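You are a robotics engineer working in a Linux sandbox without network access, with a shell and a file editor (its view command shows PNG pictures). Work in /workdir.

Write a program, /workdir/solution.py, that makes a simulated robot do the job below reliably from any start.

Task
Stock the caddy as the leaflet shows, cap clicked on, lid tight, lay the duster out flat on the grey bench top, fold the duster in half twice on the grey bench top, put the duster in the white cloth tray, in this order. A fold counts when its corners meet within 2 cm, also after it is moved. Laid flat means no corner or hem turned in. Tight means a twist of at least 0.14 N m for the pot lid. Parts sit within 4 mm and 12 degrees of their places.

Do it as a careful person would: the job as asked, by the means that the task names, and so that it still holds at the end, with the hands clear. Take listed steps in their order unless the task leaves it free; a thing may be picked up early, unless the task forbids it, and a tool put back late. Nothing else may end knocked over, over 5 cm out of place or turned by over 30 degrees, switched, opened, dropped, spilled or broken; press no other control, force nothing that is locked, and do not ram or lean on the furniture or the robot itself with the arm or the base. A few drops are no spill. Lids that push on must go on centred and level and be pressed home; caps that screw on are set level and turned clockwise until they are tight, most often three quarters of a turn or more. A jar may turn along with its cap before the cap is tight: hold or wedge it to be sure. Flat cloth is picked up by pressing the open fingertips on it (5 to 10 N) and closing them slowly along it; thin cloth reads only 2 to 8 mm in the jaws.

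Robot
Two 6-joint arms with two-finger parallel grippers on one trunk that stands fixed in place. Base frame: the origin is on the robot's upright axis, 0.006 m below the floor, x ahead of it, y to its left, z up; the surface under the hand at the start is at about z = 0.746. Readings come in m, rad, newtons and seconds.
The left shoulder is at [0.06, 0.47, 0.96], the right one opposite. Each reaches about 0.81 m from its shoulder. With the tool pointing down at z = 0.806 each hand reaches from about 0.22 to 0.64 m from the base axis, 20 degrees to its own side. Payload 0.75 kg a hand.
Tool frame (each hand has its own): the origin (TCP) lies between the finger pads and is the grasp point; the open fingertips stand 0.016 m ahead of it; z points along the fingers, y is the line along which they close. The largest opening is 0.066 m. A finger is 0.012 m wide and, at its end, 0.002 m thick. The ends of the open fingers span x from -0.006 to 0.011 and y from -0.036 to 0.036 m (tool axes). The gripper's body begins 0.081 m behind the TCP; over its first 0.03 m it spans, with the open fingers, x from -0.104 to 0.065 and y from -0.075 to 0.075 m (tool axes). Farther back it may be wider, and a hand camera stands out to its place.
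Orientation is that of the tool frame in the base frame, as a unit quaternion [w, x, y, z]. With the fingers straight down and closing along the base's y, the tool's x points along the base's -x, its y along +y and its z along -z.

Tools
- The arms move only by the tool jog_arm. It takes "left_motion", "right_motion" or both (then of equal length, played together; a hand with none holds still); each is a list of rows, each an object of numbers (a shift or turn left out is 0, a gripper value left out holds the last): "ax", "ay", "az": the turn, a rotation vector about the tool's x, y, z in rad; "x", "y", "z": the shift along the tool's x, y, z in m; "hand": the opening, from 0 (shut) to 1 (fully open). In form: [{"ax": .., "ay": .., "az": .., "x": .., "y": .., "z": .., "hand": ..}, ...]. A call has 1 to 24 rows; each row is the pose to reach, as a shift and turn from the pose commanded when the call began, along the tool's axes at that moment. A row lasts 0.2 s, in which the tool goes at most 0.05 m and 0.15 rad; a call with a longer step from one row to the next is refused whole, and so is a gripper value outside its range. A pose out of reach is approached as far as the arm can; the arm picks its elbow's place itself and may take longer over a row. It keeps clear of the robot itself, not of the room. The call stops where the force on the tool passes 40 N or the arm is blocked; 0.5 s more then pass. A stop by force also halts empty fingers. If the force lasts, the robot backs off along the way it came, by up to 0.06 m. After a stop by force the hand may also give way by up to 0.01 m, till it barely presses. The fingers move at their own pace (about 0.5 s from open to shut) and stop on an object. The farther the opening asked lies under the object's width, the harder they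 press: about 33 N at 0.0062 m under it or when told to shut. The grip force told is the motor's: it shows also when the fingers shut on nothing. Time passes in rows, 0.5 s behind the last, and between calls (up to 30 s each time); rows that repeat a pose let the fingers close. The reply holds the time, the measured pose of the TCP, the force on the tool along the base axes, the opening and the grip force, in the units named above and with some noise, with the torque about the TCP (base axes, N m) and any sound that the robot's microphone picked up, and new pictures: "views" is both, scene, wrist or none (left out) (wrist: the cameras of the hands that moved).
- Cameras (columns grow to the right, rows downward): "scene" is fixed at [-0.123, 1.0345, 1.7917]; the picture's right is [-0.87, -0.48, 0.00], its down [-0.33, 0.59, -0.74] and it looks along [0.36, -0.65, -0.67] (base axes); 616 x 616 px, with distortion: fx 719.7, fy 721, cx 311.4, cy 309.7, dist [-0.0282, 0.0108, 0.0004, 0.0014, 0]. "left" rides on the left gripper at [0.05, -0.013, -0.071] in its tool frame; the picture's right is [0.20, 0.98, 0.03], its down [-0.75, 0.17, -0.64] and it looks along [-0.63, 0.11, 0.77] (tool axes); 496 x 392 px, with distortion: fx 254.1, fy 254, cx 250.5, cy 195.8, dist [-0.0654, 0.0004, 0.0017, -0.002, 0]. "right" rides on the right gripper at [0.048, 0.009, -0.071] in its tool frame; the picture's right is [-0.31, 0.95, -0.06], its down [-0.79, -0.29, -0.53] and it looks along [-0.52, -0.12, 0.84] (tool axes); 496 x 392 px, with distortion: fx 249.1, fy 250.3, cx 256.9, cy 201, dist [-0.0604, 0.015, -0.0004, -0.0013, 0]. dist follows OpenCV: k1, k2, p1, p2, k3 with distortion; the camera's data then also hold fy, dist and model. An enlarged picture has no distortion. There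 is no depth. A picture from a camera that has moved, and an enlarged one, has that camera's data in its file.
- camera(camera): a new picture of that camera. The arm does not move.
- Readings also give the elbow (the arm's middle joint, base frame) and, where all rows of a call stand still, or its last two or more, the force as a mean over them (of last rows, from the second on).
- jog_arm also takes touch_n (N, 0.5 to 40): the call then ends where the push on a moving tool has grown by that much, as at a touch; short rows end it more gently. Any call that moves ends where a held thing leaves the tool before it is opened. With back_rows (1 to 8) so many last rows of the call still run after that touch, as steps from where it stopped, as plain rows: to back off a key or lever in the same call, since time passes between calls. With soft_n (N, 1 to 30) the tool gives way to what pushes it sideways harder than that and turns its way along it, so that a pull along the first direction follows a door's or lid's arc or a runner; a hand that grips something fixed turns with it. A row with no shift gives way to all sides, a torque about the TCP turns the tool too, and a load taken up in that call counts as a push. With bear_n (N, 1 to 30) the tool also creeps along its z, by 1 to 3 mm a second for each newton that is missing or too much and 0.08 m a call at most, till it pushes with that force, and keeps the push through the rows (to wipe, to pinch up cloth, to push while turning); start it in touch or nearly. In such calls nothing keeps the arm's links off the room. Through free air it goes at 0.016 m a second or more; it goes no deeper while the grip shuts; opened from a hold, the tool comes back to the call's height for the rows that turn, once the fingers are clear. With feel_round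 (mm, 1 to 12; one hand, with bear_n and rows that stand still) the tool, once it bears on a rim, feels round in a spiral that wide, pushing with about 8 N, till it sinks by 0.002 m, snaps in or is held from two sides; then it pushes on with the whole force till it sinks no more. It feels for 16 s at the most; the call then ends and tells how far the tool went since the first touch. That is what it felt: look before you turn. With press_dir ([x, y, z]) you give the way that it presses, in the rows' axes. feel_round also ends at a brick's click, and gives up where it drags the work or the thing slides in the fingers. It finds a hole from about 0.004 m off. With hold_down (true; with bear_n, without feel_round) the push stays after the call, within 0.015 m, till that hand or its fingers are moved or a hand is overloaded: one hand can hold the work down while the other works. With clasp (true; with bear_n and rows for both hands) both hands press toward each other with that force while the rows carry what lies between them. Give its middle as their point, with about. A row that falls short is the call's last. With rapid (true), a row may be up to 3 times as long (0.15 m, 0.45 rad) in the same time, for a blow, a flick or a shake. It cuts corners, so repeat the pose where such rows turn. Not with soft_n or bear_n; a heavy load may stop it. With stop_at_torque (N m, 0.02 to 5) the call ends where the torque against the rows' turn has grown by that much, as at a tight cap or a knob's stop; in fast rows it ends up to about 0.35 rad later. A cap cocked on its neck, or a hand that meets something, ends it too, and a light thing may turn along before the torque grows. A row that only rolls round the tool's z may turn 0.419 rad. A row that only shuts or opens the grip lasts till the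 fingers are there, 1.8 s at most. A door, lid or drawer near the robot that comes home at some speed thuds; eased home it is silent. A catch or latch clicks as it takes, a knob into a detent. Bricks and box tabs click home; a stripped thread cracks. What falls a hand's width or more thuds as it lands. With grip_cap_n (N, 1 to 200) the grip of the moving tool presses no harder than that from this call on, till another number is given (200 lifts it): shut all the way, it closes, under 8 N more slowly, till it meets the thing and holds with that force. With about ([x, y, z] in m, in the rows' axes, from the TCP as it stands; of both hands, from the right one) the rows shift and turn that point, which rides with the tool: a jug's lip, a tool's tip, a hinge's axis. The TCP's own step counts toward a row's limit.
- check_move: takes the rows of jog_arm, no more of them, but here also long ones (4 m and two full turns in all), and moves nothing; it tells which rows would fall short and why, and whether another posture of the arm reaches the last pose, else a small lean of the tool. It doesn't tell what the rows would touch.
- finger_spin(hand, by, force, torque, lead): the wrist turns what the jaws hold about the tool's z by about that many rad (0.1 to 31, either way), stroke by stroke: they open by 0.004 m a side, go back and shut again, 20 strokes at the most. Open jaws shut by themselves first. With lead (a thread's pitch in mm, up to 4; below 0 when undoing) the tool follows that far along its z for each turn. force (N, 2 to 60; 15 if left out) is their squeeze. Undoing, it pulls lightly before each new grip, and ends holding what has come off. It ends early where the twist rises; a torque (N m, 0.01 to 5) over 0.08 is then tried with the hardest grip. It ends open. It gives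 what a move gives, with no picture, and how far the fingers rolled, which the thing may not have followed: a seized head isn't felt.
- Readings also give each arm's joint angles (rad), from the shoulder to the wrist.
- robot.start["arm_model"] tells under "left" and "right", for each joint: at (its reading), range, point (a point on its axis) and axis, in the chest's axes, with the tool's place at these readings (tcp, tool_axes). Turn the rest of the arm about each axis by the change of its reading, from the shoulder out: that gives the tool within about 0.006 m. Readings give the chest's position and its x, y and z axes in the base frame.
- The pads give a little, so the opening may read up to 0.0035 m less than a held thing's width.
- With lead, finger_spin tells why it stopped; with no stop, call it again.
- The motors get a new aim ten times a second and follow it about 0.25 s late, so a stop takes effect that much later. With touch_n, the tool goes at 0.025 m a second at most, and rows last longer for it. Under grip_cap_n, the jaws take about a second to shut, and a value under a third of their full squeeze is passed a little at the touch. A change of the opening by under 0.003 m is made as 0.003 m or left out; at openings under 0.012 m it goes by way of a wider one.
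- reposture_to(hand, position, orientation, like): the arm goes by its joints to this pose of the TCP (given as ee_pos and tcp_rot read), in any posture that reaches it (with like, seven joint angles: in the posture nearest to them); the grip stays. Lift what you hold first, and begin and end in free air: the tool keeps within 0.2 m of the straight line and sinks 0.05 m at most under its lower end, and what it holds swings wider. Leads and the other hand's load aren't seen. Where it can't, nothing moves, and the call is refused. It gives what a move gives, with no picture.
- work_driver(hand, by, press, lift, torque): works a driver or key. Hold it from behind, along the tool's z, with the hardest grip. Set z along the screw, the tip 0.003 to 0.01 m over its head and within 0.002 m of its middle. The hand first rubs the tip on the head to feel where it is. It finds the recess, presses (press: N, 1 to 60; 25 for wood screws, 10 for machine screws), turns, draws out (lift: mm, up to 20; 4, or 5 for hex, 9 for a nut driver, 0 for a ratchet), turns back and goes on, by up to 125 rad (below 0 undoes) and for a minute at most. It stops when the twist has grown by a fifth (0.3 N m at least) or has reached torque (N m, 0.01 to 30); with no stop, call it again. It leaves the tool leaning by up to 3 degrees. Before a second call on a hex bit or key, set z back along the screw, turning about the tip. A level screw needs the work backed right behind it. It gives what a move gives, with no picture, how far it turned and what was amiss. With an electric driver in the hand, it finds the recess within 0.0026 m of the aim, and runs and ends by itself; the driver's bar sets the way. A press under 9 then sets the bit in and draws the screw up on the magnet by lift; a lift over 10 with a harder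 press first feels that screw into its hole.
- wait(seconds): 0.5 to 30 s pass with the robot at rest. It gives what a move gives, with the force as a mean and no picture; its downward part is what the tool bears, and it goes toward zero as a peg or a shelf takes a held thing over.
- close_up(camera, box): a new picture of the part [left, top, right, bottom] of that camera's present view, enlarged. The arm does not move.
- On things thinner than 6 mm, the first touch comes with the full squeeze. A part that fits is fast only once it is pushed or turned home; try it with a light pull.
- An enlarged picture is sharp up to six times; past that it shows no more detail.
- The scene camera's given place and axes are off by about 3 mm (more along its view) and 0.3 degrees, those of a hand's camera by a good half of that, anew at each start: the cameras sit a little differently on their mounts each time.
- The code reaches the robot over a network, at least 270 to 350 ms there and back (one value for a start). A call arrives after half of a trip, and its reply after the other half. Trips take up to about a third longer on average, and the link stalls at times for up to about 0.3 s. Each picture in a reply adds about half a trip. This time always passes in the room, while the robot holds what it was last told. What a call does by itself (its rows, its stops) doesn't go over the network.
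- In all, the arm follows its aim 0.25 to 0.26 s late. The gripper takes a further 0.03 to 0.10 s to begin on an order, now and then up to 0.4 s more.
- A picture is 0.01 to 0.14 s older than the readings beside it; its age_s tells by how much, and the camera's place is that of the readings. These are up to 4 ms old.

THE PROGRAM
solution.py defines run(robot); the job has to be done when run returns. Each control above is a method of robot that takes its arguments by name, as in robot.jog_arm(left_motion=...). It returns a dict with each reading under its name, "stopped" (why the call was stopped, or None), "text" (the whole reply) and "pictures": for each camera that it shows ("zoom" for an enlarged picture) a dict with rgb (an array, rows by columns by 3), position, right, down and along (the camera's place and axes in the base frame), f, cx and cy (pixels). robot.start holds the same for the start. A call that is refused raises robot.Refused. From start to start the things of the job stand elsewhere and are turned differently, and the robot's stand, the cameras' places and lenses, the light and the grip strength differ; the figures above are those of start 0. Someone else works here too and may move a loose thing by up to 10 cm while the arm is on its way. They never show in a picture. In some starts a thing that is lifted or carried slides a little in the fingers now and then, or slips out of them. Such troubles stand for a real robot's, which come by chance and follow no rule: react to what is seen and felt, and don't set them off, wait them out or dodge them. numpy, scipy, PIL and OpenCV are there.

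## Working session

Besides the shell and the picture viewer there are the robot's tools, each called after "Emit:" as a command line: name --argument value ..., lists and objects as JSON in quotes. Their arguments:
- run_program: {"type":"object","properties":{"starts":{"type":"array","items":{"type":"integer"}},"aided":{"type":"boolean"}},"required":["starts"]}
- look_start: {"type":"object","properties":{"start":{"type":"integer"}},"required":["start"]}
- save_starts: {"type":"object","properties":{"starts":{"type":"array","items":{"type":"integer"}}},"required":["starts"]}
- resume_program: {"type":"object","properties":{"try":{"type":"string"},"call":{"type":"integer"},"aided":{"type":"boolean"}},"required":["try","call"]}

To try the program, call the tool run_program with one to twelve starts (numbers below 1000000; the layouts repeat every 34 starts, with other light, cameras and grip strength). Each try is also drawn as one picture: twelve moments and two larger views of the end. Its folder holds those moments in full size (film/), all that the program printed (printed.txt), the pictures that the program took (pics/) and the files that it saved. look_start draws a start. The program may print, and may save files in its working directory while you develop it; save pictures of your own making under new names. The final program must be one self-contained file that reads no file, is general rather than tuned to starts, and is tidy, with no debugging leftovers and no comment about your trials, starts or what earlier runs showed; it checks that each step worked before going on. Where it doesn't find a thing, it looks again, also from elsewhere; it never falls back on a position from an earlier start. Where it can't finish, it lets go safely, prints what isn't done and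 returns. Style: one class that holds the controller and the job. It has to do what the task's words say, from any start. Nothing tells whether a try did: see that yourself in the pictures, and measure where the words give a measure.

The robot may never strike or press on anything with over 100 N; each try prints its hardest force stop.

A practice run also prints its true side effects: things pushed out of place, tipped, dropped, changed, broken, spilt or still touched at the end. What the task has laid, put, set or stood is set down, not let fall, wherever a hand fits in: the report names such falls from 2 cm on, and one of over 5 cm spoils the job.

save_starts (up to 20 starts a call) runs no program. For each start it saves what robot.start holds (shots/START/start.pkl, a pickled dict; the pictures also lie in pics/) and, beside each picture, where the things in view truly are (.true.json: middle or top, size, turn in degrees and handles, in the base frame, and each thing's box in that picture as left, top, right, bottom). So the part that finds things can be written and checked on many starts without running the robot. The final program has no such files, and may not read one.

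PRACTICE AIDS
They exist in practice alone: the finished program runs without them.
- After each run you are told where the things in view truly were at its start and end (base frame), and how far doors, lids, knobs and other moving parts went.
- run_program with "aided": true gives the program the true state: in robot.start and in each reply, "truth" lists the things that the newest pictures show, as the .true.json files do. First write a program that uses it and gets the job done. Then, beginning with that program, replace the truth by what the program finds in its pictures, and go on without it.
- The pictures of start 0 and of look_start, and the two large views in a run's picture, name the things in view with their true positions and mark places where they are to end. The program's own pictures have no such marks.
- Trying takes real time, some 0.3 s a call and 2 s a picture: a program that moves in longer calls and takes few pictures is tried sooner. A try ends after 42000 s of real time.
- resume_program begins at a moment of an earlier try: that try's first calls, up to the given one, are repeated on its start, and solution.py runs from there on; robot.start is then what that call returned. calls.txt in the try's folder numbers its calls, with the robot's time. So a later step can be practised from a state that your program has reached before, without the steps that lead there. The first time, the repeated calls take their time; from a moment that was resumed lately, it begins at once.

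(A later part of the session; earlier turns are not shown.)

```bash
cd /workdir; for s in 8 29 31; do cut -c1-330 runs/008_start$s/notes.txt; done; python3 tmp/mont.py tmp/a.png 6 300 $(for s in 8 29 31; do ls runs/008_start$s/pics/*.png | tail -12; done)
```

```text
[2 4.0]    >> camera None | taken
[5 8.4] calib right [1.] [-14.86  27.78  40.09]
[7 12.3] calib right [0.99] [ 1.84 -0.38 -3.1 ]
[9 15.2] calib right [0.99] [ 0.88 -0.57  0.26]
[11 20.7] calib right [0.99] [-1.04  0.62 -0.74]
[13 24.8] calib right [1.] [ 0.41 -0.02  0.36]
[15 28.0] calib right [1.] [-0.48 -0.46 -0.31]
[17 33.0] calib right [0.99] [0.07 0.55 0.13]
[17 33.0] calibrated right 7 [ 0.    0.18 -0.1  -3.24  1.04  3.25] [-0.87 -0.42  0.82  0.59  0.04 -0.68  0.39 -0.22 -1.13  0.45  1.14  0.44  0.88  0.72  0.17  0.79  0.94] 2.2124
[20 41.7] calib left [1.] [-7.69 -1.4   5.56]
[22 45.8] calib left [1.] [-3.14 -5.23 -1.62]
[24 50.1] calib left [1.] [-2.21  1.7  -1.16]
[26 54.3] calib left [0.99] [0.35 0.75 0.47]
[28 59.1] calib left [0.99] [0.09 0.04 0.27]
[30 62.4] calib left [1.] [-0.11  0.49 -0.13]
[32 66.2] calib left [1.] [-0.15  0.31  0.26]
[32 66.2] calibrated left 7 [ 0.    0.12 -0.62 -1.72 -1.2  -2.77] [ 0.25  0.23 -0.45 -0.61 -0.52 -1.05  0.26 -1.34 -0.6  -0.52 -0.97  0.4   1.12  1.11 -1.73  0.05 -1.05] 1.887
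[32 66.2] MARK cal real 54 cpu 4
[34 71.2] start [[391.0, -2.0, 1.0], [394.0, -113.0, 1.0], [568.0, -30.0, 1.0], [482.0, 82.0, 1.0]] 0.33 [0.066, 0.066] 58
[37 82.1] pinched right 0.0019 [-5.8 -4.1  5.8] [2.95 0.86 0.5 ] [ 1.8   1.59 14.61  3.18 -6.02 -1.41]
[38 82.1]    >> camera None | taken
[39 82.1] pinch [[391.0, -2.0, 1.0], [393.0, -108.0, 0.0], [569.0, -29.0, 1.0], [482.0, 82.0, 1.0]] 0.32 [0.066, 0.0019] 83
[41 85.3]    >> camera None | taken
[43 88.0] pulled [[374.0, 7.0, 1.0], [388.0, -208.0, 73.0], [556.0, -51.0, 1.0], [489.0, 83.0, 1.0]] 0.44 [0.066, 0.0019] 102
[47 103.4] pinched left 0.0022 [-4.2  4.7  5.8] [1.11 2.44 2.32] [ 1.88 -3.7  -6.77  0.09 13.37  4.81]
[48 103.4]    >> camera None | taken
[49 103.4] pinch [[370.0, 26.0, 1.0], [388.0, -208.0, 73.0], [556.0, -52.0, 1.0], [492.0, 84.0, 1.0]] 0.44 [0.0022, 0.0019] 152
[51 108.2]    >> jog_arm None | left hand out of reach, approached as far as the arm can: row 4 (row 4: the arm is stretched; short by 0.009 m and 0.0 rad)
[52 108.2] hang [[390.0, 37.0, 143.0], [421.0, -197.0, 151.0], [534.0, -80.0, 1.0], [497.0, 99.0, 1.0]] 0.42 [0.0022, 0.0019] 169
[53 109.9]    >> jog_arm None | left hand out of reach, approached as far as the arm can: row 1 (row 1: the arm is stretched; short by 0.02 m and 0.0 rad)
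[54 109.9] hang [[391.0, 33.0, 137.0], [413.0, -202.0, 115.0], [534.0, -80.0, 1.0], [496.0, 99.0, 1.0]] 0.44 [0.0022, 0.0019] 176
[54 109.9] [-1.1  2.2  0.1] [1.1 1.  0.5]
[55 111.5]    >> jog_arm None | left hand out of reach, approached as far as the arm can: row 1 (row 1: the arm is stretched; short by 0.025 m and 0.0 rad)
[56 111.5] hang [[385.0, 31.0, 112.0], [399.0, -200.0, 76.0], [535.0, -79.0, 1.0], [495.0, 100.0, 1.0]] 0.45 [0.0022, 0.0019] 183
[56 111.5] [ 4.5 -4.4 -1.5] [ 0.8 -0.4  1.3]
[57 113.0]    >> jog_arm None | left hand out of reach, approached as far as the arm can: row 1 (row 1: joint 2 at its end (1 is at the shoulder); short by 0.012 m and 0.0 rad)
[58 114.2]    >> jog_arm None | left hand out of reach, approached as far as the arm can: row 1 (row 1: joint 2 at its end (1 is at the shoulder); short by 0.005 m and 0.0 rad)
[59 115.7]    >> jog_arm stopped in row 2 (right hand): the force on the tool passed its limit at 42 N (the readings are from after the stop); the commanded pose is now the measured one | left hand out of reach, approached as far as the arm can: row 1 (row 1: joint 2 at its end (1 is at the shoulder); short by 0.041 m and 0.017 
[60 115.7] laid [[366.0, 9.0, 75.0], [372.0, -200.0, 1.0], [535.0, -79.0, 1.0], [495.0, 101.0, 1.0]] 0.48 [0.0022, 0.0019] 202
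[61 117.6]    >> jog_arm None | stops so far: 1, the hardest at 42 N
[62 120.1]    >> jog_arm None | stops so far: 1, the hardest at 42 N
[63 122.8]    >> jog_arm None | stops so far: 1, the hardest at 42 N
[64 122.8] end [[384.0, -30.0, 1.0], [364.0, -201.0, 1.0], [535.0, -79.0, 1.0], [499.0, 106.0, 1.0]] 0.5 [0.0502, 0.0504] 215
[3 6.9]    >> camera None | taken
[6 11.5] calib right [0.97] [ 1.99 33.12 51.37]
[8 15.5] calib right [0.99] [ 7.75 -4.2  -1.16]
[10 20.8] calib right [1.] [-1.33 -0.52 -1.19]
[12 24.1] calib right [1.] [-1.48  1.17 -0.38]
[14 28.1] calib right [1.] [ 3.35 -1.29  1.37]
[16 31.8] calib right [1.] [ 2.25 -1.52  0.15]
[18 37.6] calib right [1.] [-1.45  0.46 -0.13]
[18 37.6] calibrated right 7 [ 0.    0.25  0.15 -2.04  2.98  0.41] [ 0.06 -0.35  0.83  1.62  0.29 -0.89  0.54  0.33 -0.71  1.3   0.14  0.36 -0.04 -0.1   0.99 -0.44 -0.93] 8.1601
[21 47.5] calib left [1.] [-4.36 -6.91  5.4 ]
[23 52.6] calib left [1.] [5.28 0.05 4.4 ]
[25 56.1] calib left [1.] [0.75 1.39 0.1 ]
[27 60.0] calib left [1.] [ 0.7  -0.09  0.57]
[29 64.5] calib left [1.] [-1.01 -1.35  0.09]
[31 68.2] calib left [0.99] [0.4 0.3 0.4]
[33 73.4] calib left [0.99] [ 0.62 -0.68  0.29]
[33 73.4] calibrated left 7 [ 0.   -0.34  0.04 -0.34 -1.07 -4.62] [-0.04  0.82  0.25 -0.68  0.04 -1.34 -0.74  0.08 -0.12 -0.47 -1.61 -1.33  0.18  0.12 -0.81  0.45  0.23] 2.7621
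[33 73.4] MARK cal real 59 cpu 4
[35 78.2] start [[421.0, 71.0, 1.0], [392.0, -50.0, 1.0], [560.0, -28.0, 1.0], [580.0, 82.0, 6.0]] 0.27 [0.0659, 0.0659] 62
[38 93.8] pinched right 0.0022 [1.  3.3 6.9] [-1.6  -4.29  0.33] [ 3.38 -8.64 10.92  0.19  4.78  0.25]
[39 93.8]    >> camera None | taken
[40 93.8] pinch [[422.0, 73.0, 1.0], [395.0, -49.0, 1.0], [560.0, -28.0, 1.0], [580.0, 82.0, 6.0]] 0.26 [0.0659, 0.0022] 104
[42 97.2]    >> camera None | taken
[44 100.1] pulled [[413.0, 80.0, 1.0], [395.0, -147.0, 81.0], [575.0, -17.0, 1.0], [585.0, 84.0, 1.0]] 0.4 [0.0659, 0.0022] 122
[47 117.4] pinched left 0.0022 [ 3.4 -3.1  7.7] [-3.61  0.17  2.43] [-1.9  -8.87  3.56  1.53  8.48  1.08]
[48 117.4]    >> camera None | taken
[49 117.4] pinch [[413.0, 83.0, 9.0], [395.0, -147.0, 82.0], [575.0, -17.0, 1.0], [585.0, 84.0, 1.0]] 0.43 [0.0022, 0.0022] 187
[51 123.3]    >> jog_arm None | right hand out of reach, approached as far as the arm can: row 9 (row 9: the arm is stretched; short by 0.004 m and 0.0 rad)
[52 123.3] hang [[425.0, 101.0, 281.0], [467.0, -165.0, 303.0], [441.0, -166.0, 86.0], [450.0, 109.0, 68.0]] 0.21 [0.0019, 0.0022] 206
[53 125.0]    >> jog_arm None | left hand out of reach, approached as far as the arm can: row 1 (row 1: the arm is stretched; short by 0.026 m and 0.052 rad)
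[54 125.0] hang [[425.0, 101.0, 281.0], [473.0, -161.0, 275.0], [458.0, -157.0, 53.0], [437.0, 118.0, 70.0]] 0.23 [0.0019, 0.0022] 212
[54 125.0] [ 0.7 -0.9 -2.4] [-4.7 -2.8 -2.8]
[55 126.6]    >> jog_arm None | right hand out of reach, approached as far as the arm can: row 1 (row 1: the arm is stretched; short by 0.021 m and 0.017 rad)
[56 126.6] hang [[421.0, 91.0, 255.0], [474.0, -152.0, 253.0], [459.0, -158.0, 31.0], [421.0, 113.0, 45.0]] 0.22 [0.0019, 0.0022] 218
[56 126.6] [ 1.2 -2.4 -1.3] [2.2 1.5 0.8]
[57 128.7]    >> jog_arm None | left hand out of reach, approached as far as the arm can: row 3 (row 3: the arm is stretched; short by 0.012 m and 0.0 rad)
[58 130.0]    >> jog_arm None | right hand out of reach, approached as far as the arm can: row 1 (row 1: the arm is stretched; short by 0.029 m and 0.052 rad)
[59 131.2]    >> jog_arm None | left hand out of reach, approached as far as the arm can: row 1 (row 1: the arm is stretched; short by 0.038 m and 0.017 rad) / right hand out of reach, approached as far as the arm can: row 1 (row 1: the arm is stretched; short by 0.047 m and 0.035 rad)
[60 131.2] laid [[385.0, 59.0, 238.0], [458.0, -106.0, 158.0], [493.0, -148.0, 1.0], [358.0, 61.0, 31.0]] 0.24 [0.0019, 0.0022] 234
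[62 134.5]    >> jog_arm None | left hand out of reach, approached as far as the arm can: row 1 (row 1: the arm is stretched; short by 0.04 m and 0.017 rad) / right hand out of reach, approached as far as the arm can: row 1 (row 1: the arm is stretched; short by 0.04 m and 0.035 rad)
[63 135.6]    >> jog_arm None | left hand out of reach, approached as far as the arm can: row 1 (row 1: the arm is stretched; short by 0.032 m and 0.017 rad) / right hand out of reach, approached as far as the arm can: row 1 (row 1: the arm is stretched; short by 0.044 m and 0.035 rad)
[64 135.6] end [[294.0, 50.0, 1.0], [468.0, -160.0, 1.0], [492.0, -147.0, 1.0], [376.0, 62.0, 1.0]] 0.4 [0.0503, 0.0503] 241
[3 7.1]    >> camera None | taken
[6 11.5] calib right [1.] [-0.66 -6.38 -7.39]
[8 14.3] calib right [0.99] [0.17 2.94 0.75]
[10 18.3] calib right [1.] [-0.65 -0.76 -3.84]
[12 21.9] calib right [1.] [-0.48 -0.22 -0.64]
[14 26.7] calib right [0.99] [-0.28 -0.22  0.29]
[16 29.8] calib right [0.99] [-0.58  0.19 -0.03]
[18 35.6] calib right [0.99] [-0.1  -0.69  0.33]
[18 35.6] calibrated right 7 [ 0.    0.08 -0.09 -0.18 -0.34  1.1 ] [ 0.02  0.02  0.15 -0.08  0.23  0.86  0.18 -0.21 -0.06 -0.15  0.39  0.16  0.63  0.39  1.43  0.19 -0.41] 1.417
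[21 45.7] calib left [1.] [  9.41   8.87 -10.83]
[23 48.7] calib left [0.98] [-3.45  0.38 -1.53]
[25 53.5] calib left [1.] [-1.89  0.48 -2.14]
[27 56.5] calib left [1.] [-0.4 -1.1 -0.4]
[29 60.3] calib left [0.97] [-0.25 -0.98  0.  ]
[32 68.0] calib left [1.] [-0.55  0.5   0.04]
[34 72.7] calib left [0.99] [-0.24  0.11 -0.03]
[34 72.7] calibrated left 7 [ 0.   -0.14 -0.23  1.24  2.02 -0.92] [-0.31  0.87  0.5   0.57  0.24  0.76 -0.3  -0.5   0.43  0.88 -0.32 -0.62  1.39  1.08  0.38 -1.1   0.89] 1.174
[34 72.7] MARK cal real 59 cpu 4
[36 77.3] start [[447.0, -23.0, 1.0], [443.0, -140.0, 1.0], [600.0, -76.0, 1.0], [559.0, 32.0, 1.0]] 0.3 [0.0659, 0.0659] 62
[39 86.8]    >> jog_arm stopped in row 13 (right hand): the held thing left the tool; the commanded pose is now the measured one | stopped in row 13 (right hand): the held thing left the tool; the commanded pose is now the measured one
[39 86.8] pinched right 0.0053 [-1.7 -0.6  4.3] [-7.45  6.38 -0.08] [0. 8. 8. 0. 0. 0.]
[40 86.8]    >> camera None | taken
[41 86.8] pinch [[447.0, -23.0, 1.0], [436.0, -129.0, 4.0], [600.0, -76.0, 1.0], [559.0, 32.0, 1.0]] 0.3 [0.0659, 0.0053] 85
[43 89.8]    >> camera None | taken
[45 92.5] pulled [[446.0, -23.0, 1.0], [442.0, -236.0, 84.0], [610.0, -71.0, 1.0], [559.0, 32.0, 1.0]] 0.4 [0.0659, 0.0053] 104
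[47 99.2]    >> jog_arm None | left hand out of reach, approached as far as the arm can: row 3 (row 3: joint 2 at its end (1 is at the shoulder); short by 0.008 m and 0.0 rad)
[48 102.5]    >> jog_arm None | left hand out of reach, approached as far as the arm can: row 11 (row 11: joint 2 at its end (1 is at the shoulder); short by 0.0 m and 0.0 rad)
[48 102.5] pinched left 0.015 [-3.5  4.5  2.7] [-25.7   27.53  27.53] [  -4.17 -168.    264.83   22.06  -96.7     5.63]
[49 102.5]    >> camera None | taken
[50 102.5] pinch [[446.0, -23.0, 1.0], [443.0, -236.0, 85.0], [610.0, -71.0, 1.0], [559.0, 32.0, 1.0]] 0.4 [0.015, 0.0053] 143
[52 106.5]    >> jog_arm None | left hand out of reach, approached as far as the arm can: row 2 (row 2: the arm is stretched; short by 0.011 m and 0.0 rad)
[53 106.5] hang [[444.0, -20.0, 1.0], [450.0, -225.0, 127.0], [597.0, -82.0, 1.0], [559.0, 32.0, 1.0]] 0.39 [0.015, 0.0053] 155
[54 108.1]    >> jog_arm None | left hand out of reach, approached as far as the arm can: row 1 (row 1: the arm is stretched; short by 0.029 m and 0.0 rad)
[55 108.1] hang [[442.0, -19.0, 1.0], [453.0, -230.0, 97.0], [597.0, -82.0, 1.0], [559.0, 32.0, 1.0]] 0.4 [0.015, 0.0053] 161
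[55 108.1] [-0.6  0.8 -0.4] [0.5 0.7 1.5]
[56 109.6]    >> jog_arm None | left hand out of reach, approached as far as the arm can: row 1 (row 1: the arm is stretched; short by 0.021 m and 0.0 rad)
[57 109.6] hang [[442.0, -18.0, 1.0], [449.0, -235.0, 54.0], [597.0, -82.0, 1.0], [559.0, 32.0, 1.0]] 0.41 [0.015, 0.0053] 167
[57 109.6] [-1.4  2.7  0.3] [-0.1  0.4  1.7]
[58 111.3]    >> jog_arm None | left hand out of reach, approached as far as the arm can: row 1 (row 1: the arm is stretched; short by 0.019 m and 0.0 rad)
[59 112.5]    >> jog_arm stopped in row 2 (right hand): the force on the tool passed its limit at 68 N (the readings are from after the stop); the commanded pose is now the measured one | left hand out of reach, approached as far as the arm can: row 2 (row 2: joint 2 at its end (1 is at the shoulder); short by 0.024 m and 0.017 
[60 115.2]    >> jog_arm None | heard: thud / stops so far: 1, the hardest at 68 N
[61 115.2] laid [[440.0, -9.0, 2.0], [275.0, -191.0, 12.0], [535.0, -165.0, 1.0], [603.0, -13.0, 1.0]] 0.52 [0.015, 0.0053] 188
[62 117.7]    >> jog_arm None | stops so far: 1, the hardest at 68 N
[63 120.0]    >> jog_arm None | heard: thud, thud, thud / stops so far: 1, the hardest at 68 N
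[64 124.0]    >> jog_arm None | stops so far: 1, the hardest at 68 N
[65 124.0] end [[440.0, -9.0, 2.0], [269.0, -174.0, 6.0], [535.0, -165.0, 1.0], [603.0, -13.0, 1.0]] 0.52 [0.05, 0.0503] 204
```

View /workdir/tmp/a.png

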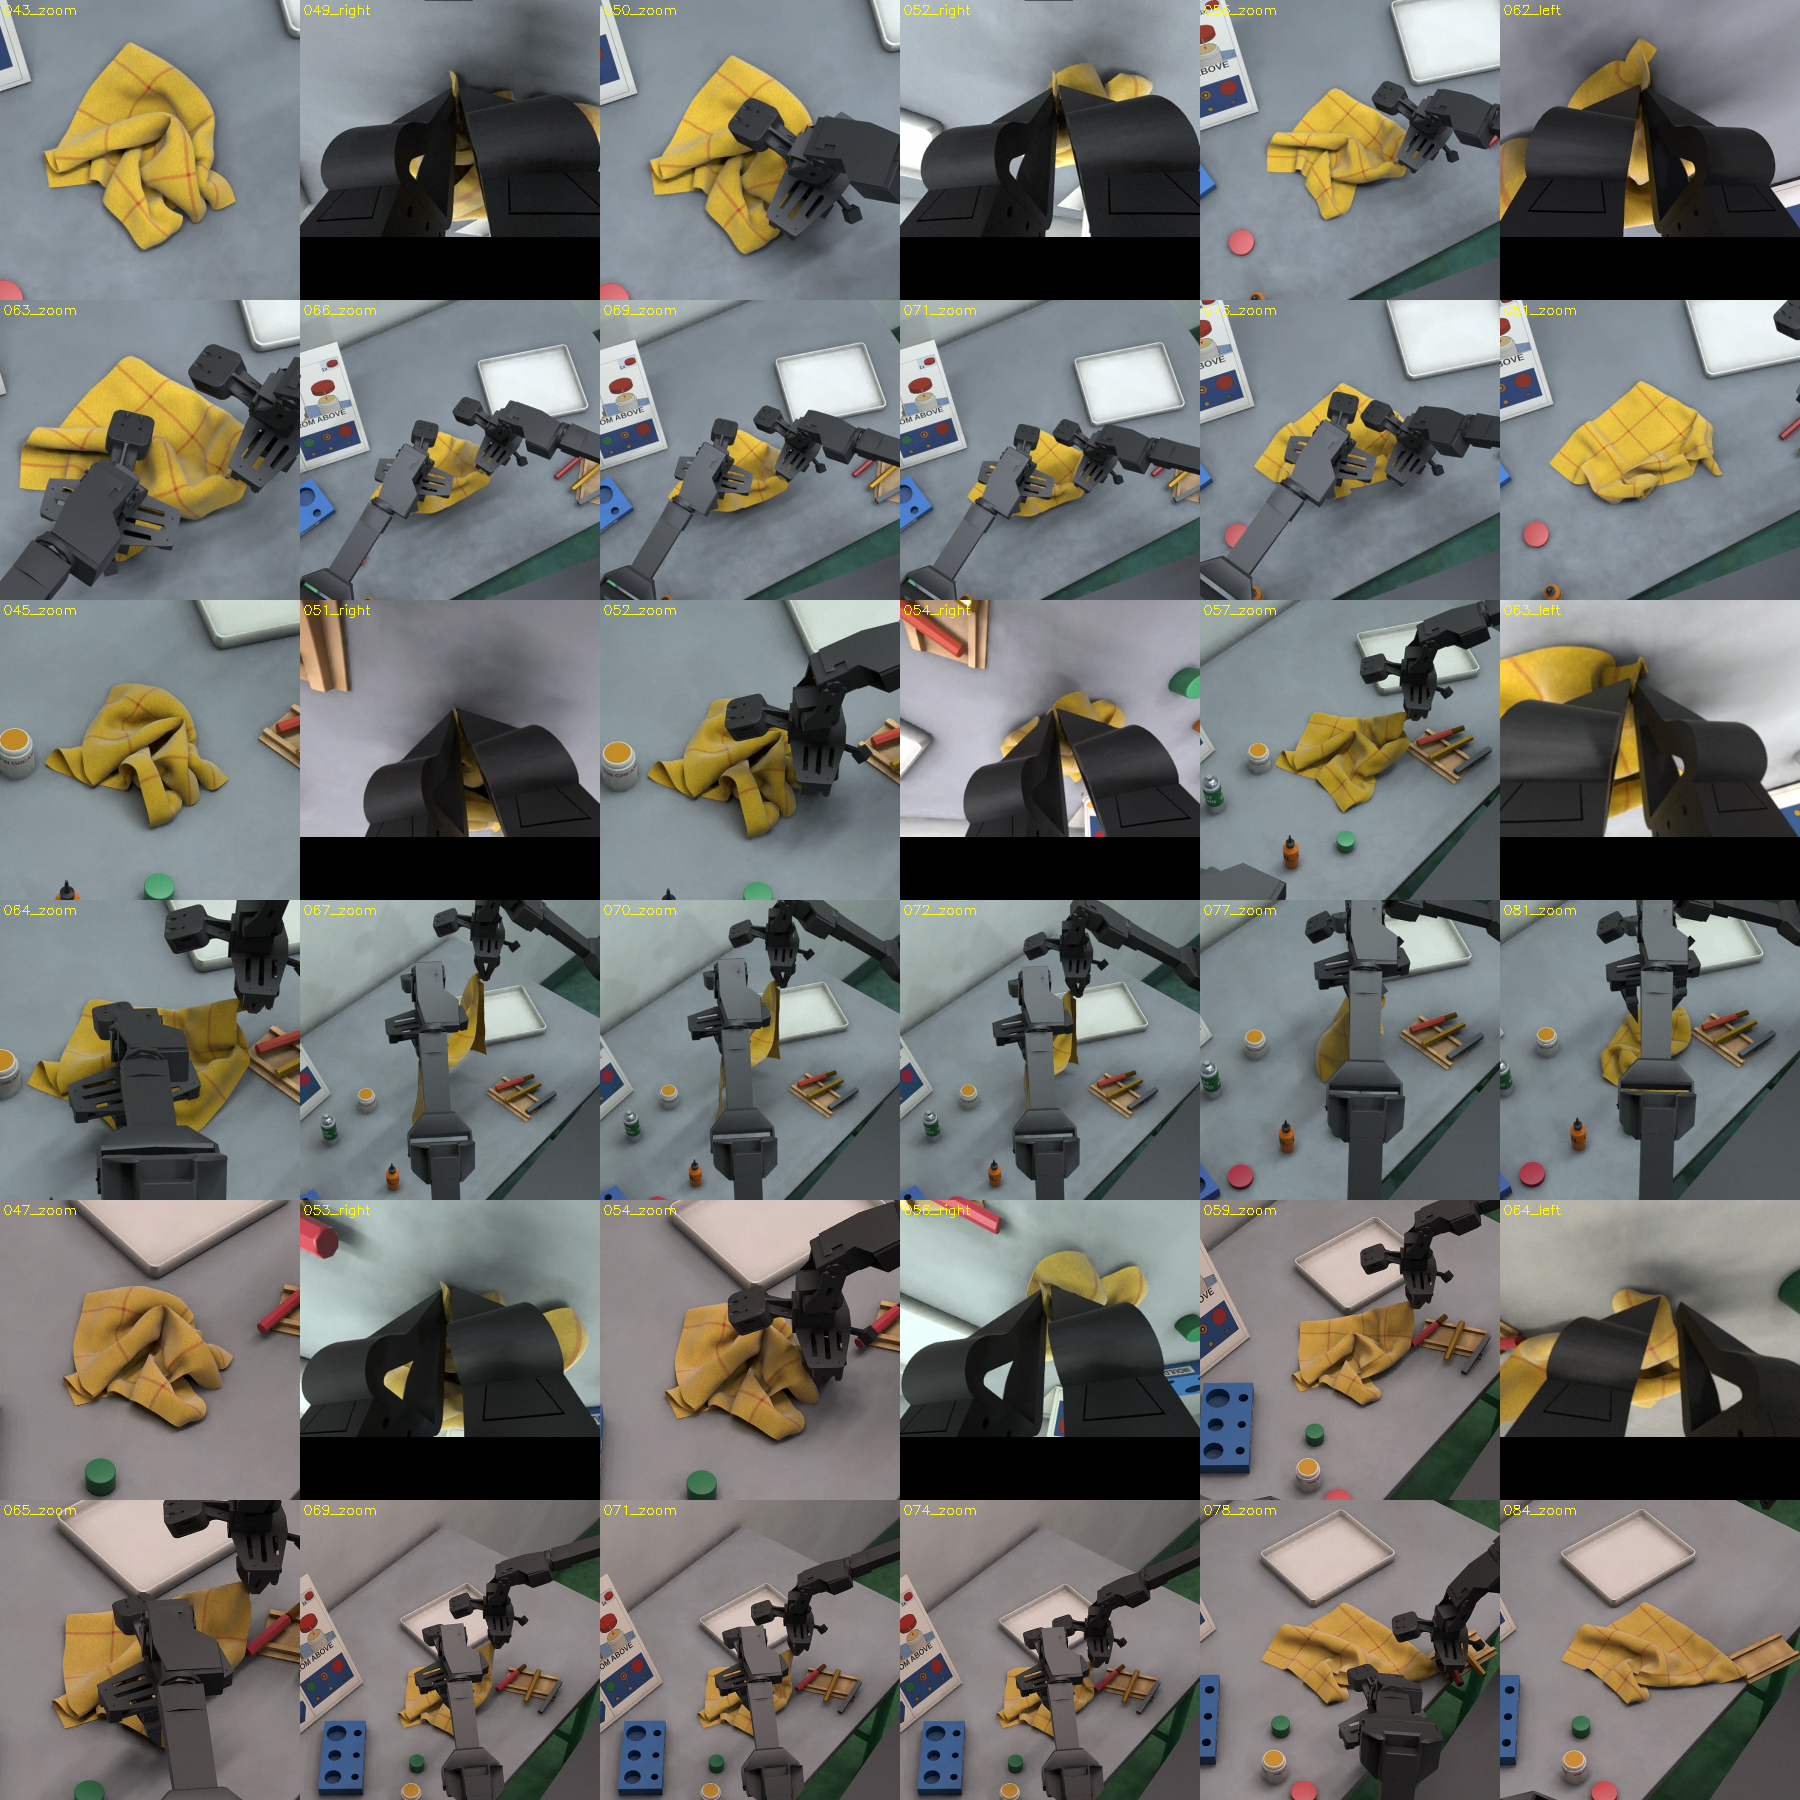

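```bash
cd /workdir && python3 - <<'E'
import sys,pickle;sys.path.insert(0,'dev')
from lib import *
np.set_printoptions(precision=1)
for r in ('006_start3','008_start8','008_start29','008_start31'):
    log=pickle.load(open(f'runs/{r}/log.pkl','rb'))
    for h in HANDS:
        D=[]
        for a,b,c in zip(log,log[1:],log[2:]):
            if 'out of reach' in b['reply']['text'] and h=='left': print(r,b['n'],b['reply']['left_joint angles'],b['reply']['right_joint angles']) if b['n'] in(47,51,57) else 0
            if b['n']>(36 if r[2]=='8' else 95): continue
            if h+'_motion' in b['args']: D.append((b['q'][h]-a['q'][h],b['q'][h]-c['aim'][h],b['q'][h]))
        D=np.array(D);s=''
        for k in range(6):
            for sg in (1,-1):
                m=D[:,0,k]*sg>.03;s+=f"{D[m,1,k].mean()*1e3:5.1f}±{D[m,1,k].std()*1e3:3.1f} "
            s+='| '
        print(r,h[0],s)
    if r=='008_start8': print(log[50]['reply']['text'][-500:]); print(log[36]['reply']['text'][-300:],[ (l['n'],l['reply'].get('time')) for l in log[33:38]])
st=pickle.load(open('shots/3/start.pkl','rb'));print([j['range'] for j in st['arm_model']['left']['joints']] if 'joints' in st['arm_model']['left'] else st['arm_model']['left'].keys())
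E
```

```text
006_start3 l  -3.3±7.3  -0.4±2.5 |  -1.0±4.3  15.5±6.8 |   6.3±21.7  15.5±5.8 |   2.7±5.5 -107.4±342.6 |  39.8±129.8   6.2±4.6 |  -7.3±9.6 -39.7±133.1 | 
006_start3 r  -0.8±1.2  -0.7±2.1 |   1.3±4.0  31.2±6.4 |  -4.9±4.7   9.4±17.4 |  -4.1±5.0   9.4±5.5 |   1.5±4.7   9.3±7.6 | -10.4±9.0   3.4±4.5 | 
008_start8 51 [0.881, 1.096, 0.0, 0.293, 0.03, 1.803, 0.346] [0.634, 0.456, 0.0, 1.449, 0.063, 1.225, -0.012]
008_start8 57 [0.911, 1.169, 0.0, 0.276, 0.03, 1.752, 0.372] [0.663, 0.564, 0.0, 1.691, 0.08, 0.885, 0.009]
008_start8 l  -2.5±4.0  -2.6±4.5 |  -2.3±1.8  10.8±10.3 |  -0.6±3.1  16.9±1.8 |  -4.8±4.4  10.4±0.5 |  -3.8±3.3   7.6±1.0 |  -5.7±7.2   1.8±2.0 | 
008_start8 r  -1.5±1.4   4.6±3.5 |   0.6±6.5  19.3±4.5 |   5.4±5.1  15.8±12.3 |  -6.1±5.4   7.6±0.4 |  -0.5±2.3   3.4±6.7 |  -0.7±5.2   7.0±11.5 | 
ht_tcp_rot: [-0.004, -0.307, 0.951, 0.029]
right_wrist_force: [-4.4, -2.9, -0.3]
right_moment: [0.06, -0.06, -0.03]
right_grip_width: 0.0019
right_grasp_force: 33.0
right_joint angles: [0.634, 0.456, 0.0, 1.449, 0.063, 1.225, -0.012]
right_elbow: [0.21, -0.36, 1.2028]
left joints allow a turn about the tool's z of: [3.316, -2.618]
right joints allow a turn about the tool's z of: [2.967, -2.967]
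chest position: [0.0001, -0.0, 0.9601]
chest axes: [[1.0, 0.0, 0.0], [0.0, 1.0, 0.0], [0.0, 0.0, 1.0]]

right_grasp_force: 32.4
right_joint angles: [0.813, 0.81, 0.0, 1.361, 0.059, 0.941, 0.164]
right_elbow: [0.237, -0.282, 1.124]
right joints allow a turn about the tool's z of: [2.793, -3.142]
chest position: [-0.0, -0.0, 0.9601]
chest axes: [[1.0, 0.0, 0.0001], [0.0, 1.0, 0.0], [-0.0001, 0.0, 1.0]] [(34, None), (35, 74.3), (36, 76.4), (37, 82.1), (38, None)]
008_start29 51 [0.791, 0.895, 0.0, 0.223, 0.005, 2.059, 0.265] [0.627, 0.796, 0.0, 0.286, 0.042, 2.018, 0.035]
008_start29 57 [0.852, 0.958, 0.0, 0.314, 0.016, 1.946, 0.316] [0.702, 0.925, 0.0, 0.534, 0.061, 1.77, 0.094]
008_start29 l  -6.1±1.9  -1.2±3.6 |   1.0±1.9  13.6±6.4 |   0.3±4.9  22.7±2.2 |  -4.4±1.5   7.9±2.0 |  -1.3±5.7   2.8±5.4 |  -5.8±4.4  -0.6±3.9 | 
008_start29 r  -0.4±3.0   3.8±0.8 |   2.2±3.2  22.7±3.6 |   4.8±4.0   8.5±7.0 |  -7.0±2.3  -2.5±4.4 |   1.9±2.7   7.3±7.0 |  -0.2±6.5   3.9±1.4 | 
008_start31 47 [0.909, 1.215, 0.0, 0.398, -0.009, 1.482, 0.319] [0.55, 0.546, 0.0, 1.564, 0.002, 1.04, -0.073]
008_start31 l  -0.9±2.8 -64.0±127.9 |  42.5±100.8  13.8±10.8 |   0.1±2.1 -33.7±126.3 | 154.5±319.7   8.8±1.8 |  -2.0±8.4  10.4±6.9 | 184.4±373.3  -0.2±3.5 | 
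008_start31 r  -1.6±2.2   1.0±0.2 |   1.7±2.5  25.9±6.0 |  -1.9±3.0  13.5±8.0 |  -5.4±3.0   4.5±1.2 |  -2.0±4.5   7.7±2.5 |  -2.9±4.2   1.3±1.6 | 
dict_keys(['at', 'range', 'point', 'axis', 'slides', 'tcp', 'tool_axes'])
```

```bash
cd /workdir && python3 - <<'E'
s=open('src/10_head.py').read()
s=s.replace('''FRICTION_LAG = np.array([0.004, 0.016, 0.012, 0.006, 0.007, 0.007])
GRAVITY_LAG = np.array([0.0, 0.008, 0.008, 0.0, 0.0, 0.0])''','''FRICTION_LAG = np.array([0.0025, 0.011, 0.007, 0.005, 0.004, 0.0035])
GRAVITY_LAG = np.array([0.0, 0.01, 0.008, 0.0, 0.003, 0.0])''')
s=s.replace("TIP = 0.016\n","TIP = 0.016\nTIPS = np.array([0.003, 0.0, TIP])\n")
s=s.replace("JOINT_LOW = np.array([-2.2, -1.2, 0.42, -2.85, 0.22, -2.85])\nJOINT_HIGH = np.array([2.2, 1.17, 2.6, 2.85, 2.0, 2.85])","JOINT_LOW = np.array([-2.2, -1.2, 0.5, -2.85, 0.22, -2.85])\nJOINT_HIGH = np.array([2.2, 1.14, 2.6, 2.85, 2.0, 2.85])")
open('src/10_head.py','w').write(s)
s=open('src/30_control.py').read()
s=s.replace('''        self.lag = {hand: {1: GRAVITY_LAG - FRICTION_LAG, -1: GRAVITY_LAG + FRICTION_LAG} for hand in HANDS}
''','''        self.sag = {hand: GRAVITY_LAG for hand in HANDS}
''')
a=s.index('        lag = np.clip(self.q[hand] - self.aim[hand], self.lag');b=s.index('    def play(')
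s=s[:a]+'''        lag = np.clip(self.q[hand] - self.aim[hand] - self.sag[hand], -FRICTION_LAG, FRICTION_LAG)
        anchor, aims = self.q[hand].copy(), []
        for q in path:
            moved = np.abs(q - anchor) > 0.001
            lag = np.where(moved, np.sign(anchor - q) * FRICTION_LAG, lag)
            anchor = np.where(moved, q, anchor)
            aims.append(q - lag - self.sag[hand])
        return np.array(aims)

'''+s[b:]
s=s.replace('''            if reply["stopped"]:
                break
        for hand, path in aims.items():
            self.aim[hand] = self.q[hand] - GRAVITY_LAG if reply["stopped"] else np.array(path[-1])
        return reply
''','''            reply["whole"] = not reply["stopped"] and "out of reach" not in reply["text"]
            if not reply["whole"]:
                break
        for hand, path in aims.items():
            self.aim[hand] = np.array(path[-1])
            if not reply["whole"] or "bear_n" in options or "soft_n" in options:
                self.lose_aim(hand)
        return reply

    def lose_aim(self, hand):
        """The robot has changed its command by itself: guess it from the readings."""
        self.aim[hand], self.sag[hand] = self.q[hand] - GRAVITY_LAG, GRAVITY_LAG
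''')
s=s.replace('''        return self.play({hand: self.lead(hand, path) for hand, path in paths.items()}, widths, **options)
''','''        if any(q[1] > JOINT_HIGH[1] + 0.06 or q[2] < JOINT_LOW[2] - 0.15 for path in paths.values() for q in path):
            raise RuntimeError("a way leads out of reach")
        reply = self.play({hand: self.lead(hand, path) for hand, path in paths.items()}, widths, **options)
        if reply["whole"] and "bear_n" not in options and "soft_n" not in options:
            for hand, path in paths.items():
                miss = self.q[hand] - path[-1]
                self.sag[hand] = self.sag[hand] + np.clip(miss - 0.6 * np.clip(miss, -0.006, 0.006), -0.03, 0.03)
        return reply
''')
a=s.index('            lag = self.q[hand] - self.aim[hand]\n            for joint')
s=s[:a]
open('src/30_control.py','w').write(s)
s=open('src/35_plan.py').read()
s+='''
    def within_reach(self, hand, rotation, tips, level_jaws=False):
        """The pose with the fingertips at a place, leaned outward as far as the arm needs it."""
        tool = pose(rotation, tips - rotation @ TIPS)
        axis = np.cross(unit(flat(tips - SHOULDER[hand])), UP)
        if level_jaws:
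            axis = rotation[:, 1] * np.sign(rotation[:, 1] @ axis)

        def strained(lean):
            q = self.posture(hand, hinge(turn(axis * lean), tips) @ tool)
            return q[1] > JOINT_HIGH[1] - 0.02 or q[2] < 0.68 or q[4] > 1.85

        lean = 0.0
        if strained(lean):
            for step in 0.6 * 0.5 ** np.arange(9):
                lean += step * strained(lean + step)
        return hinge(turn(axis * lean), tips) @ tool
'''
open('src/35_plan.py','w').write(s)
s=open('dev/harness.py').read()
s=s.replace("self.now.update(robot.start)\n","self.now.update(robot.start); self.__dict__.setdefault('sag', {h: GRAVITY_LAG for h in HANDS})\n")
s=s.replace("and l.strip()]","and l.strip() not in ('', 'taken')]")
open('dev/harness.py','w').write(s)
import pickle;print(pickle.load(open('shots/3/start.pkl','rb'))['arm_model']['left']['range'])
E
cat > tmp/c0.py <<'E'
def setup(j):
    c=(j.tool('left')[:3,3]+j.tool('right')[:3,3])/2; c=np.array([c[0]+.15,c[1],j.level])
    for cam in j.wide: j.balance(cam,c)
    j.find_caddy(); j.adopt_truth()
    for h in ('right','left'):
        j.calibrate(h); j.adopt_truth()
        if h=='right': j.travel(h,j.resting_posture(h,away_from=j.caddy_corners()))
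    j.mark('cal')
def tips(j,h): return carry(j.tool(h),TIPS)
def both(j,goals,step=.025,widths=None,**o):
    """goals: hand -> (R, tips)"""
    n=max(max(length(p-tips(j,h))/step,length(turn_vector(j.tool(h)[:3,:3].T@R))/.12) for h,(R,p) in goals.items())
    P={h:[between(pose(j.tool(h)[:3,:3],tips(j,h)),pose(R,p),s) for s in j.eased(n)] for h,(R,p) in goals.items()}
    return j.follow({h:[j.posture(h,j.within_reach(h,T[:3,:3],T[:3,3])) for T in P[h]] for h in P},widths,**o)
def snap(j,tag,c=None,r=.25,hh=.05):
    c=np.array(j.true('duster')['centre']) if c is None else c;c[2]=j.level
    j.look('scene',c+box_corners((2*r*.8,2*r*.8,hh)));d=j.true('duster')
    j.note(tag,((np.array(d['own_corners'])+j.off-[0,0,j.level])*1000).round().astype(int).tolist(),d.get('lies_open'),round(d['top_z']+j.off[2]-j.level,3),[j.width(h) for h in HANDS],round(time.time()-j.t0),{k:v for k,v in d.items() if k not in('name','centre','corners','own_corners','top_z','lies_open','box')})
    return np.array(d['own_corners'])+j.off
def pinch(j,G,w=.04,f=5):
    G={h:(j.within_reach(h,R,p,True)[:3,:3],p) for h,(R,p) in G.items()}
    j.follow({h:j.route(h,j.posture(h,j.within_reach(h,R,p+.09*UP))) for h,(R,p) in G.items()},{h:w for h in G})
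    both(j,{h:(R,p+.004*UP) for h,(R,p) in G.items()})
    j.play({h:[j.aim[h]]*14 for h in G},{h:np.r_[[w]*5,np.linspace(w,0,9)] for h in G},bear_n=f)
    j.play({h:[j.aim[h]] for h in G},{h:0 for h in G})
    for h in G: j.note('pinched',h,j.width(h),j.force(h),(tips(j,h)-G[h][1])*1000,'lean',np.degrees(np.arccos(-G[h][0][2,2])))
def park(j): j.follow({h:j.route(h,j.resting_posture(h,level_grid(np.array([.45,-.05,j.level]),.2,.05).reshape(-1,3))) for h in HANDS})
def L(j,p,z=0): return np.array([p[0],p[1],j.level+z])
E
cat tmp/c0.py - > tmp/x3.py <<'E'
STATE='/workdir/runs/008_start8/state_32_cal.pkl'
def experiment(j):
    park(j)
    C=snap(j,'start',r=.15,hh=.05);mid=C.mean(0)
    h='right';p=L(j,C[1]+.02*unit(flat(mid-C[1])));R=pointing_down(.6)
    pinch(j,{h:(R,p)});both(j,{h:(R,p+.06*UP)});both(j,{h:(R,p+[0,-.1,.08])});C=snap(j,'pulled')
    h='left';p=L(j,C[0]+.02*unit(flat(mid-C[0])));R=pointing_down(-.6)
    pinch(j,{h:(R,p)});both(j,{h:(R,p+.08*UP)})
    def hold(x,z,d,step=.025,yaw=.7): both(j,{h:(pointing_down(yaw*SENSE[h]),L(j,[x,-.05-SENSE[h]*d/2],z)) for h in HANDS},step)
    hold(.52,.34,.18);snap(j,'hang',hh=.35)
    for d in (.22,.24,.26,.28):
        hold(.52,.34,d);snap(j,'hang',hh=.35);j.note(j.force('left'),j.force('right'),length(tips(j,'left')-tips(j,'right')))
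    j.look('left');j.look('right');j.mark('hang')
    d=.255
    hold(.6,.3,d);hold(.36,.04,d);hold(.3,.008,d);snap(j,'laid',c=L(j,[.44,-.05]))
    j.play({h:[j.aim[h]]*2 for h in HANDS},{h:.04 for h in HANDS});hold(.3,.12,d);park(j)
    snap(j,'end');j.mark('flat')
E
python3 build.py tmp/x3.py
```

```text
[[-3.05433, 3.05433], [-1.81514, 1.22173], [0.0, 0.0], [0.03491, 3.10669], [-3.05433, 3.05433], [-1.8326, 2.19911], [-3.05433, 3.05433]]
```

Emit:
resume_program --try "008_start8" --call 32 --aided true

```text
start 8: the program ran to its end; ended at 140 s after 35 calls; force stops 0; side effects: none; picture: runs/009_start8/film.png
truly, at the start (base frame, m): care caddy middle [0.506, 0.292, 0.752], turned -72.0 degrees; spray can middle [0.313, 0.435, 0.787], turned -8.0 degrees; grease pot middle [0.398, 0.459, 0.763], turned 59.0 degrees; oil bottle middle [0.256, 0.177, 0.787], turned -63.0 degrees; wire brush middle [0.407, -0.386, 0.75], turned -71.0 degrees; brass rod middle [0.364, -0.401, 0.754], turned 57.0 degrees; polishing stone middle [0.317, -0.402, 0.755], turned -23.0 degrees; can cap middle [0.333, 0.29, 0.75], turned 75.0 degrees; pot lid middle [0.372, 0.174, 0.743], turned 154.0 degrees; duster middle [0.48, -0.038, 0.753], its own corners [[0.389, 0.001, 0.738], [0.392, -0.11, 0.738], [0.566, -0.027, 0.738], [0.48, 0.085, 0.738]], 33% lying open; grey bench top top [0.566, -0.018, 0.737], turned -83.0 degrees; white cloth tray top [0.633, -0.377, 0.741], turned -98.0 degrees
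truly, at the end (base frame, m): care caddy middle [0.506, 0.292, 0.752], turned -72.0 degrees; spray can middle [0.313, 0.435, 0.787], turned -8.0 degrees; grease pot middle [0.398, 0.459, 0.763], turned 59.0 degrees; oil bottle middle [0.256, 0.177, 0.787], turned -63.0 degrees; wire brush middle [0.407, -0.386, 0.75], turned -71.0 degrees; brass rod middle [0.364, -0.401, 0.754], turned 57.0 degrees; polishing stone middle [0.317, -0.402, 0.755], turned -23.0 degrees; can cap middle [0.333, 0.29, 0.75], turned 75.0 degrees; pot lid middle [0.372, 0.174, 0.743], turned 154.0 degrees; duster middle [0.403, -0.042, 0.744], its own corners [[0.254, 0.112, 0.738], [0.299, -0.207, 0.738], [0.48, -0.193, 0.738], [0.421, 0.104, 0.738]], 70% lying open; grey bench top top [0.566, -0.018, 0.737], turned -83.0 degrees; white cloth tray top [0.633, -0.377, 0.741], turned -98.0 degrees; leaflet middle [0.707, 0.273, 0.869], turned -90.0 degrees; tool rest middle [0.357, -0.424, 0.743], turned -123.0 degrees; cloth tray middle [0.633, -0.377, 0.749], turned -98.0 degrees
```

```bash
cd /workdir; cat > tmp/last.sh <<'E'
#!/bin/bash
# usage: last.sh COLS SIZE N [run]
d=${4:-$(ls -d /workdir/runs/* | tail -1)}; echo $d; cut -c1-260 $d/notes.txt | grep -v '] calib '
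python3 /workdir/tmp/mont.py /workdir/tmp/a.png $1 $2 $(ls $d/pics/*.png | sort -V | tail -$3)
E
chmod +x tmp/last.sh; tmp/last.sh 4 380 8
```

```text
/workdir/runs/009_start8
[34 71.0] start [[391, -2, 1], [394, -113, 1], [568, -30, 1], [482, 82, 1]] 0.33 0.055 [0.066, 0.066] 3 {}
[38 84.6] pinched right 0.0019 [-6.8 -7.9 11.3] [3.79 1.41 0.35] lean 0.0
[41 88.5] pulled [[375, 5, 1], [382, -201, 85], [558, -56, 1], [501, 82, 1]] 0.45 0.108 [0.066, 0.0019] 38 {}
[46 105.8] pinched left 0.0022 [ 4.8 -7.4  7.5] [ 1.29 -0.39  2.04] lean 0.0
[49 111.4] hang [[497, 67, 304], [493, -155, 337], [509, -128, 136], [519, 87, 167]] 0.21 0.368 [0.0022, 0.0019] 104 {}
[51 114.2] hang [[495, 89, 300], [490, -171, 338], [500, -147, 136], [527, 105, 158]] 0.21 0.367 [0.0022, 0.0019] 113 {}
[51 114.2] [ 7.6 -6.9  2.5] [-3.6 -2.8 -2.6] 0.2233
[53 117.1] hang [[490, 95, 306], [498, -181, 328], [505, -162, 126], [519, 112, 164]] 0.21 0.358 [0.0022, 0.0019] 121 {}
[53 117.1] [ 7.6 -7.5  3.6] [8.3 5.9 3.5] 0.2411
[55 120.0] hang [[490, 106, 300], [495, -190, 340], [487, -168, 140], [534, 118, 153]] 0.21 0.367 [0.0022, 0.0019] 130 {}
[55 120.0] [ 9.8 -8.2  3. ] [ 0.9  1.2 -1.8] 0.2601
[57 122.6] hang [[487, 112, 307], [496, -200, 338], [492, -182, 137], [533, 126, 160]] 0.18 0.365 [0.0022, 0.0019] 137 {}
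[57 122.6] [ 0.1 -0.9 -1.3] [-1.7 -1.1 -2.5] 0.2794
[59 122.6] MARK hang real 140 cpu 1
[63 132.2] laid [[252, 98, 1], [286, -179, 16], [481, -196, 1], [420, 99, 1]] 0.65 0.041 [0.0022, 0.0019] 169 {}
[67 138.9] end [[256, 109, 1], [301, -210, 1], [482, -196, 1], [423, 101, 1]] 0.7 0.034 [0.0403, 0.0401] 178 {}
[67 138.9] MARK flat real 178 cpu 1
```

View /workdir/tmp/a.png

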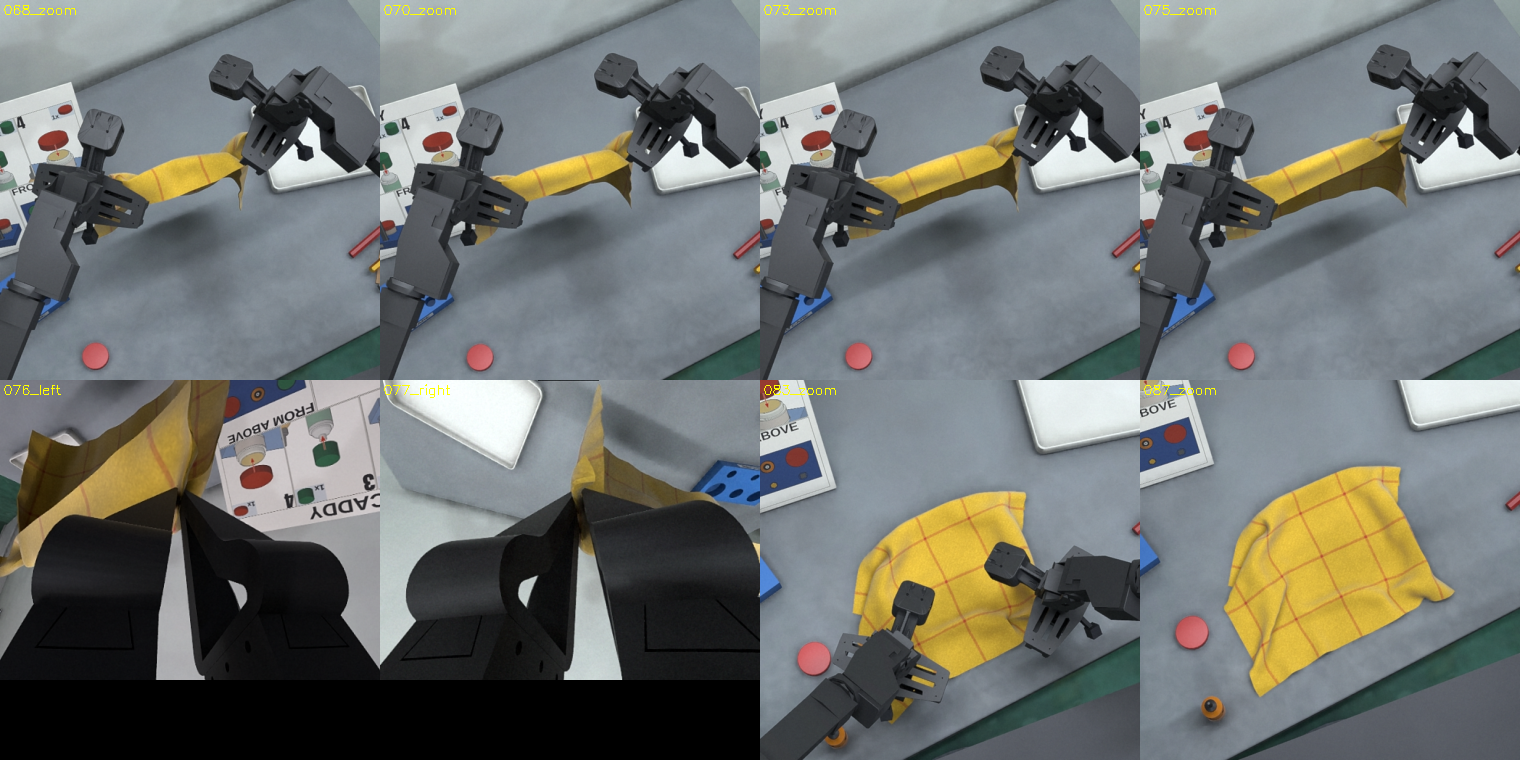

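```bash
cd /workdir && sed -n '1,3p;25,28p;56,62p' runs/009_start8/calls.txt | cut -c1-100; cat > dev/util.py <<'E'
import sys,glob,json,pickle;sys.path[:0]=['/workdir/dev','/workdir/tmp']
from lib import *
from mont import mont
def views(run):
    """call number -> (view loader, log entry)"""
    run=glob.glob(f'/workdir/runs/{run}*')[0];log=pickle.load(open(run+'/log.pkl','rb'))
    fs=sorted(glob.glob(run+'/pics/*.png'),key=lambda f:int(f.split('/')[-1].split('_')[0]));ls=[l for l in log if l['control'] in('camera','close_up')]
    fs=fs[len(fs)-len(ls):]
    return {l['n']:(f,l) for f,l in zip(fs,ls)}
def load(e):
    f,l=e;p=json.load(open(f[:-3]+'json'));p['rgb']=cv2.imread(f)[...,::-1];return make_view(p,l['frame'],l['grey'])
def state(run,name=''):
    f=sorted(glob.glob(f'/workdir/runs/{run}*/state_*{name}.pkl'),key=lambda f:int(f.split('state_')[1].split('_')[0]))[-1]
    j=Dev.__new__(Dev);j.__dict__.update(pickle.load(open(f,'rb')));j.note=print;return j
def bgr(im): return (im*150).clip(0,255).astype(np.uint8)[...,::-1].copy()
def topdown(v,c,half=.25,cell=.001): return bgr(sample(v['image'],project(v,level_grid(np.array(c),half,cell)[::-1,::-1].transpose(1,0,2))))
E
python3 - <<'E'
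from dev.util import *
V=views('009');v=load(V[67]);j=state('009');im=topdown(v,[.4,-.05,j.level]);
m=sample(tint(v,'yellow'),project(v,level_grid(np.array([.4,-.05,j.level]),.19,.001)));print(m.sum()/.7)
for k in range(0,500,50): im[k,::3]=0;im[::3,k]=0
cv2.imwrite('tmp/b.png',cv2.resize(im,None,fx=1.6,fy=1.6))
E
cat tmp/c0.py - > tmp/x3.py <<'E'
STATE='/workdir/runs/009_start8/state_59_hang.pkl'
def experiment(j):
    def hold(x,z,d,step=.025,yaw=.7): both(j,{h:(pointing_down(yaw*SENSE[h]),L(j,[x,-.05-SENSE[h]*d/2],z)) for h in HANDS},step)
    for d in (.3,.315,.33,.345,.36):
        hold(.52,.3,d);snap(j,'hang',hh=.35);j.note(j.force('left'),j.force('right'),length(tips(j,'left')-tips(j,'right')))
        if length(tips(j,'left')-tips(j,'right'))<d-.008:break
    d=min(d-.025,.32)
    hold(.58,.22,d);hold(.38,.04,d);hold(.31,.008,d);snap(j,'laid',c=L(j,[.44,-.05]))
    j.play({h:[j.aim[h]]*2 for h in HANDS},{h:.04 for h in HANDS});hold(.31,.12,d);park(j)
    snap(j,'end');j.mark('flat')
E
python3 build.py tmp/x3.py
```

```text
1 4.0 s jog_arm
2 4.3 s camera
3 5.2 s close_up
25 54.3 s jog_arm
26 54.7 s close_up
27 59.1 s jog_arm
28 59.4 s close_up
56 122.6 s jog_arm
57 122.9 s close_up
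58 123.5 s camera
59 124.0 s camera
60 126.3 s jog_arm
61 130.3 s jog_arm
62 132.2 s jog_arm
100171.52
```

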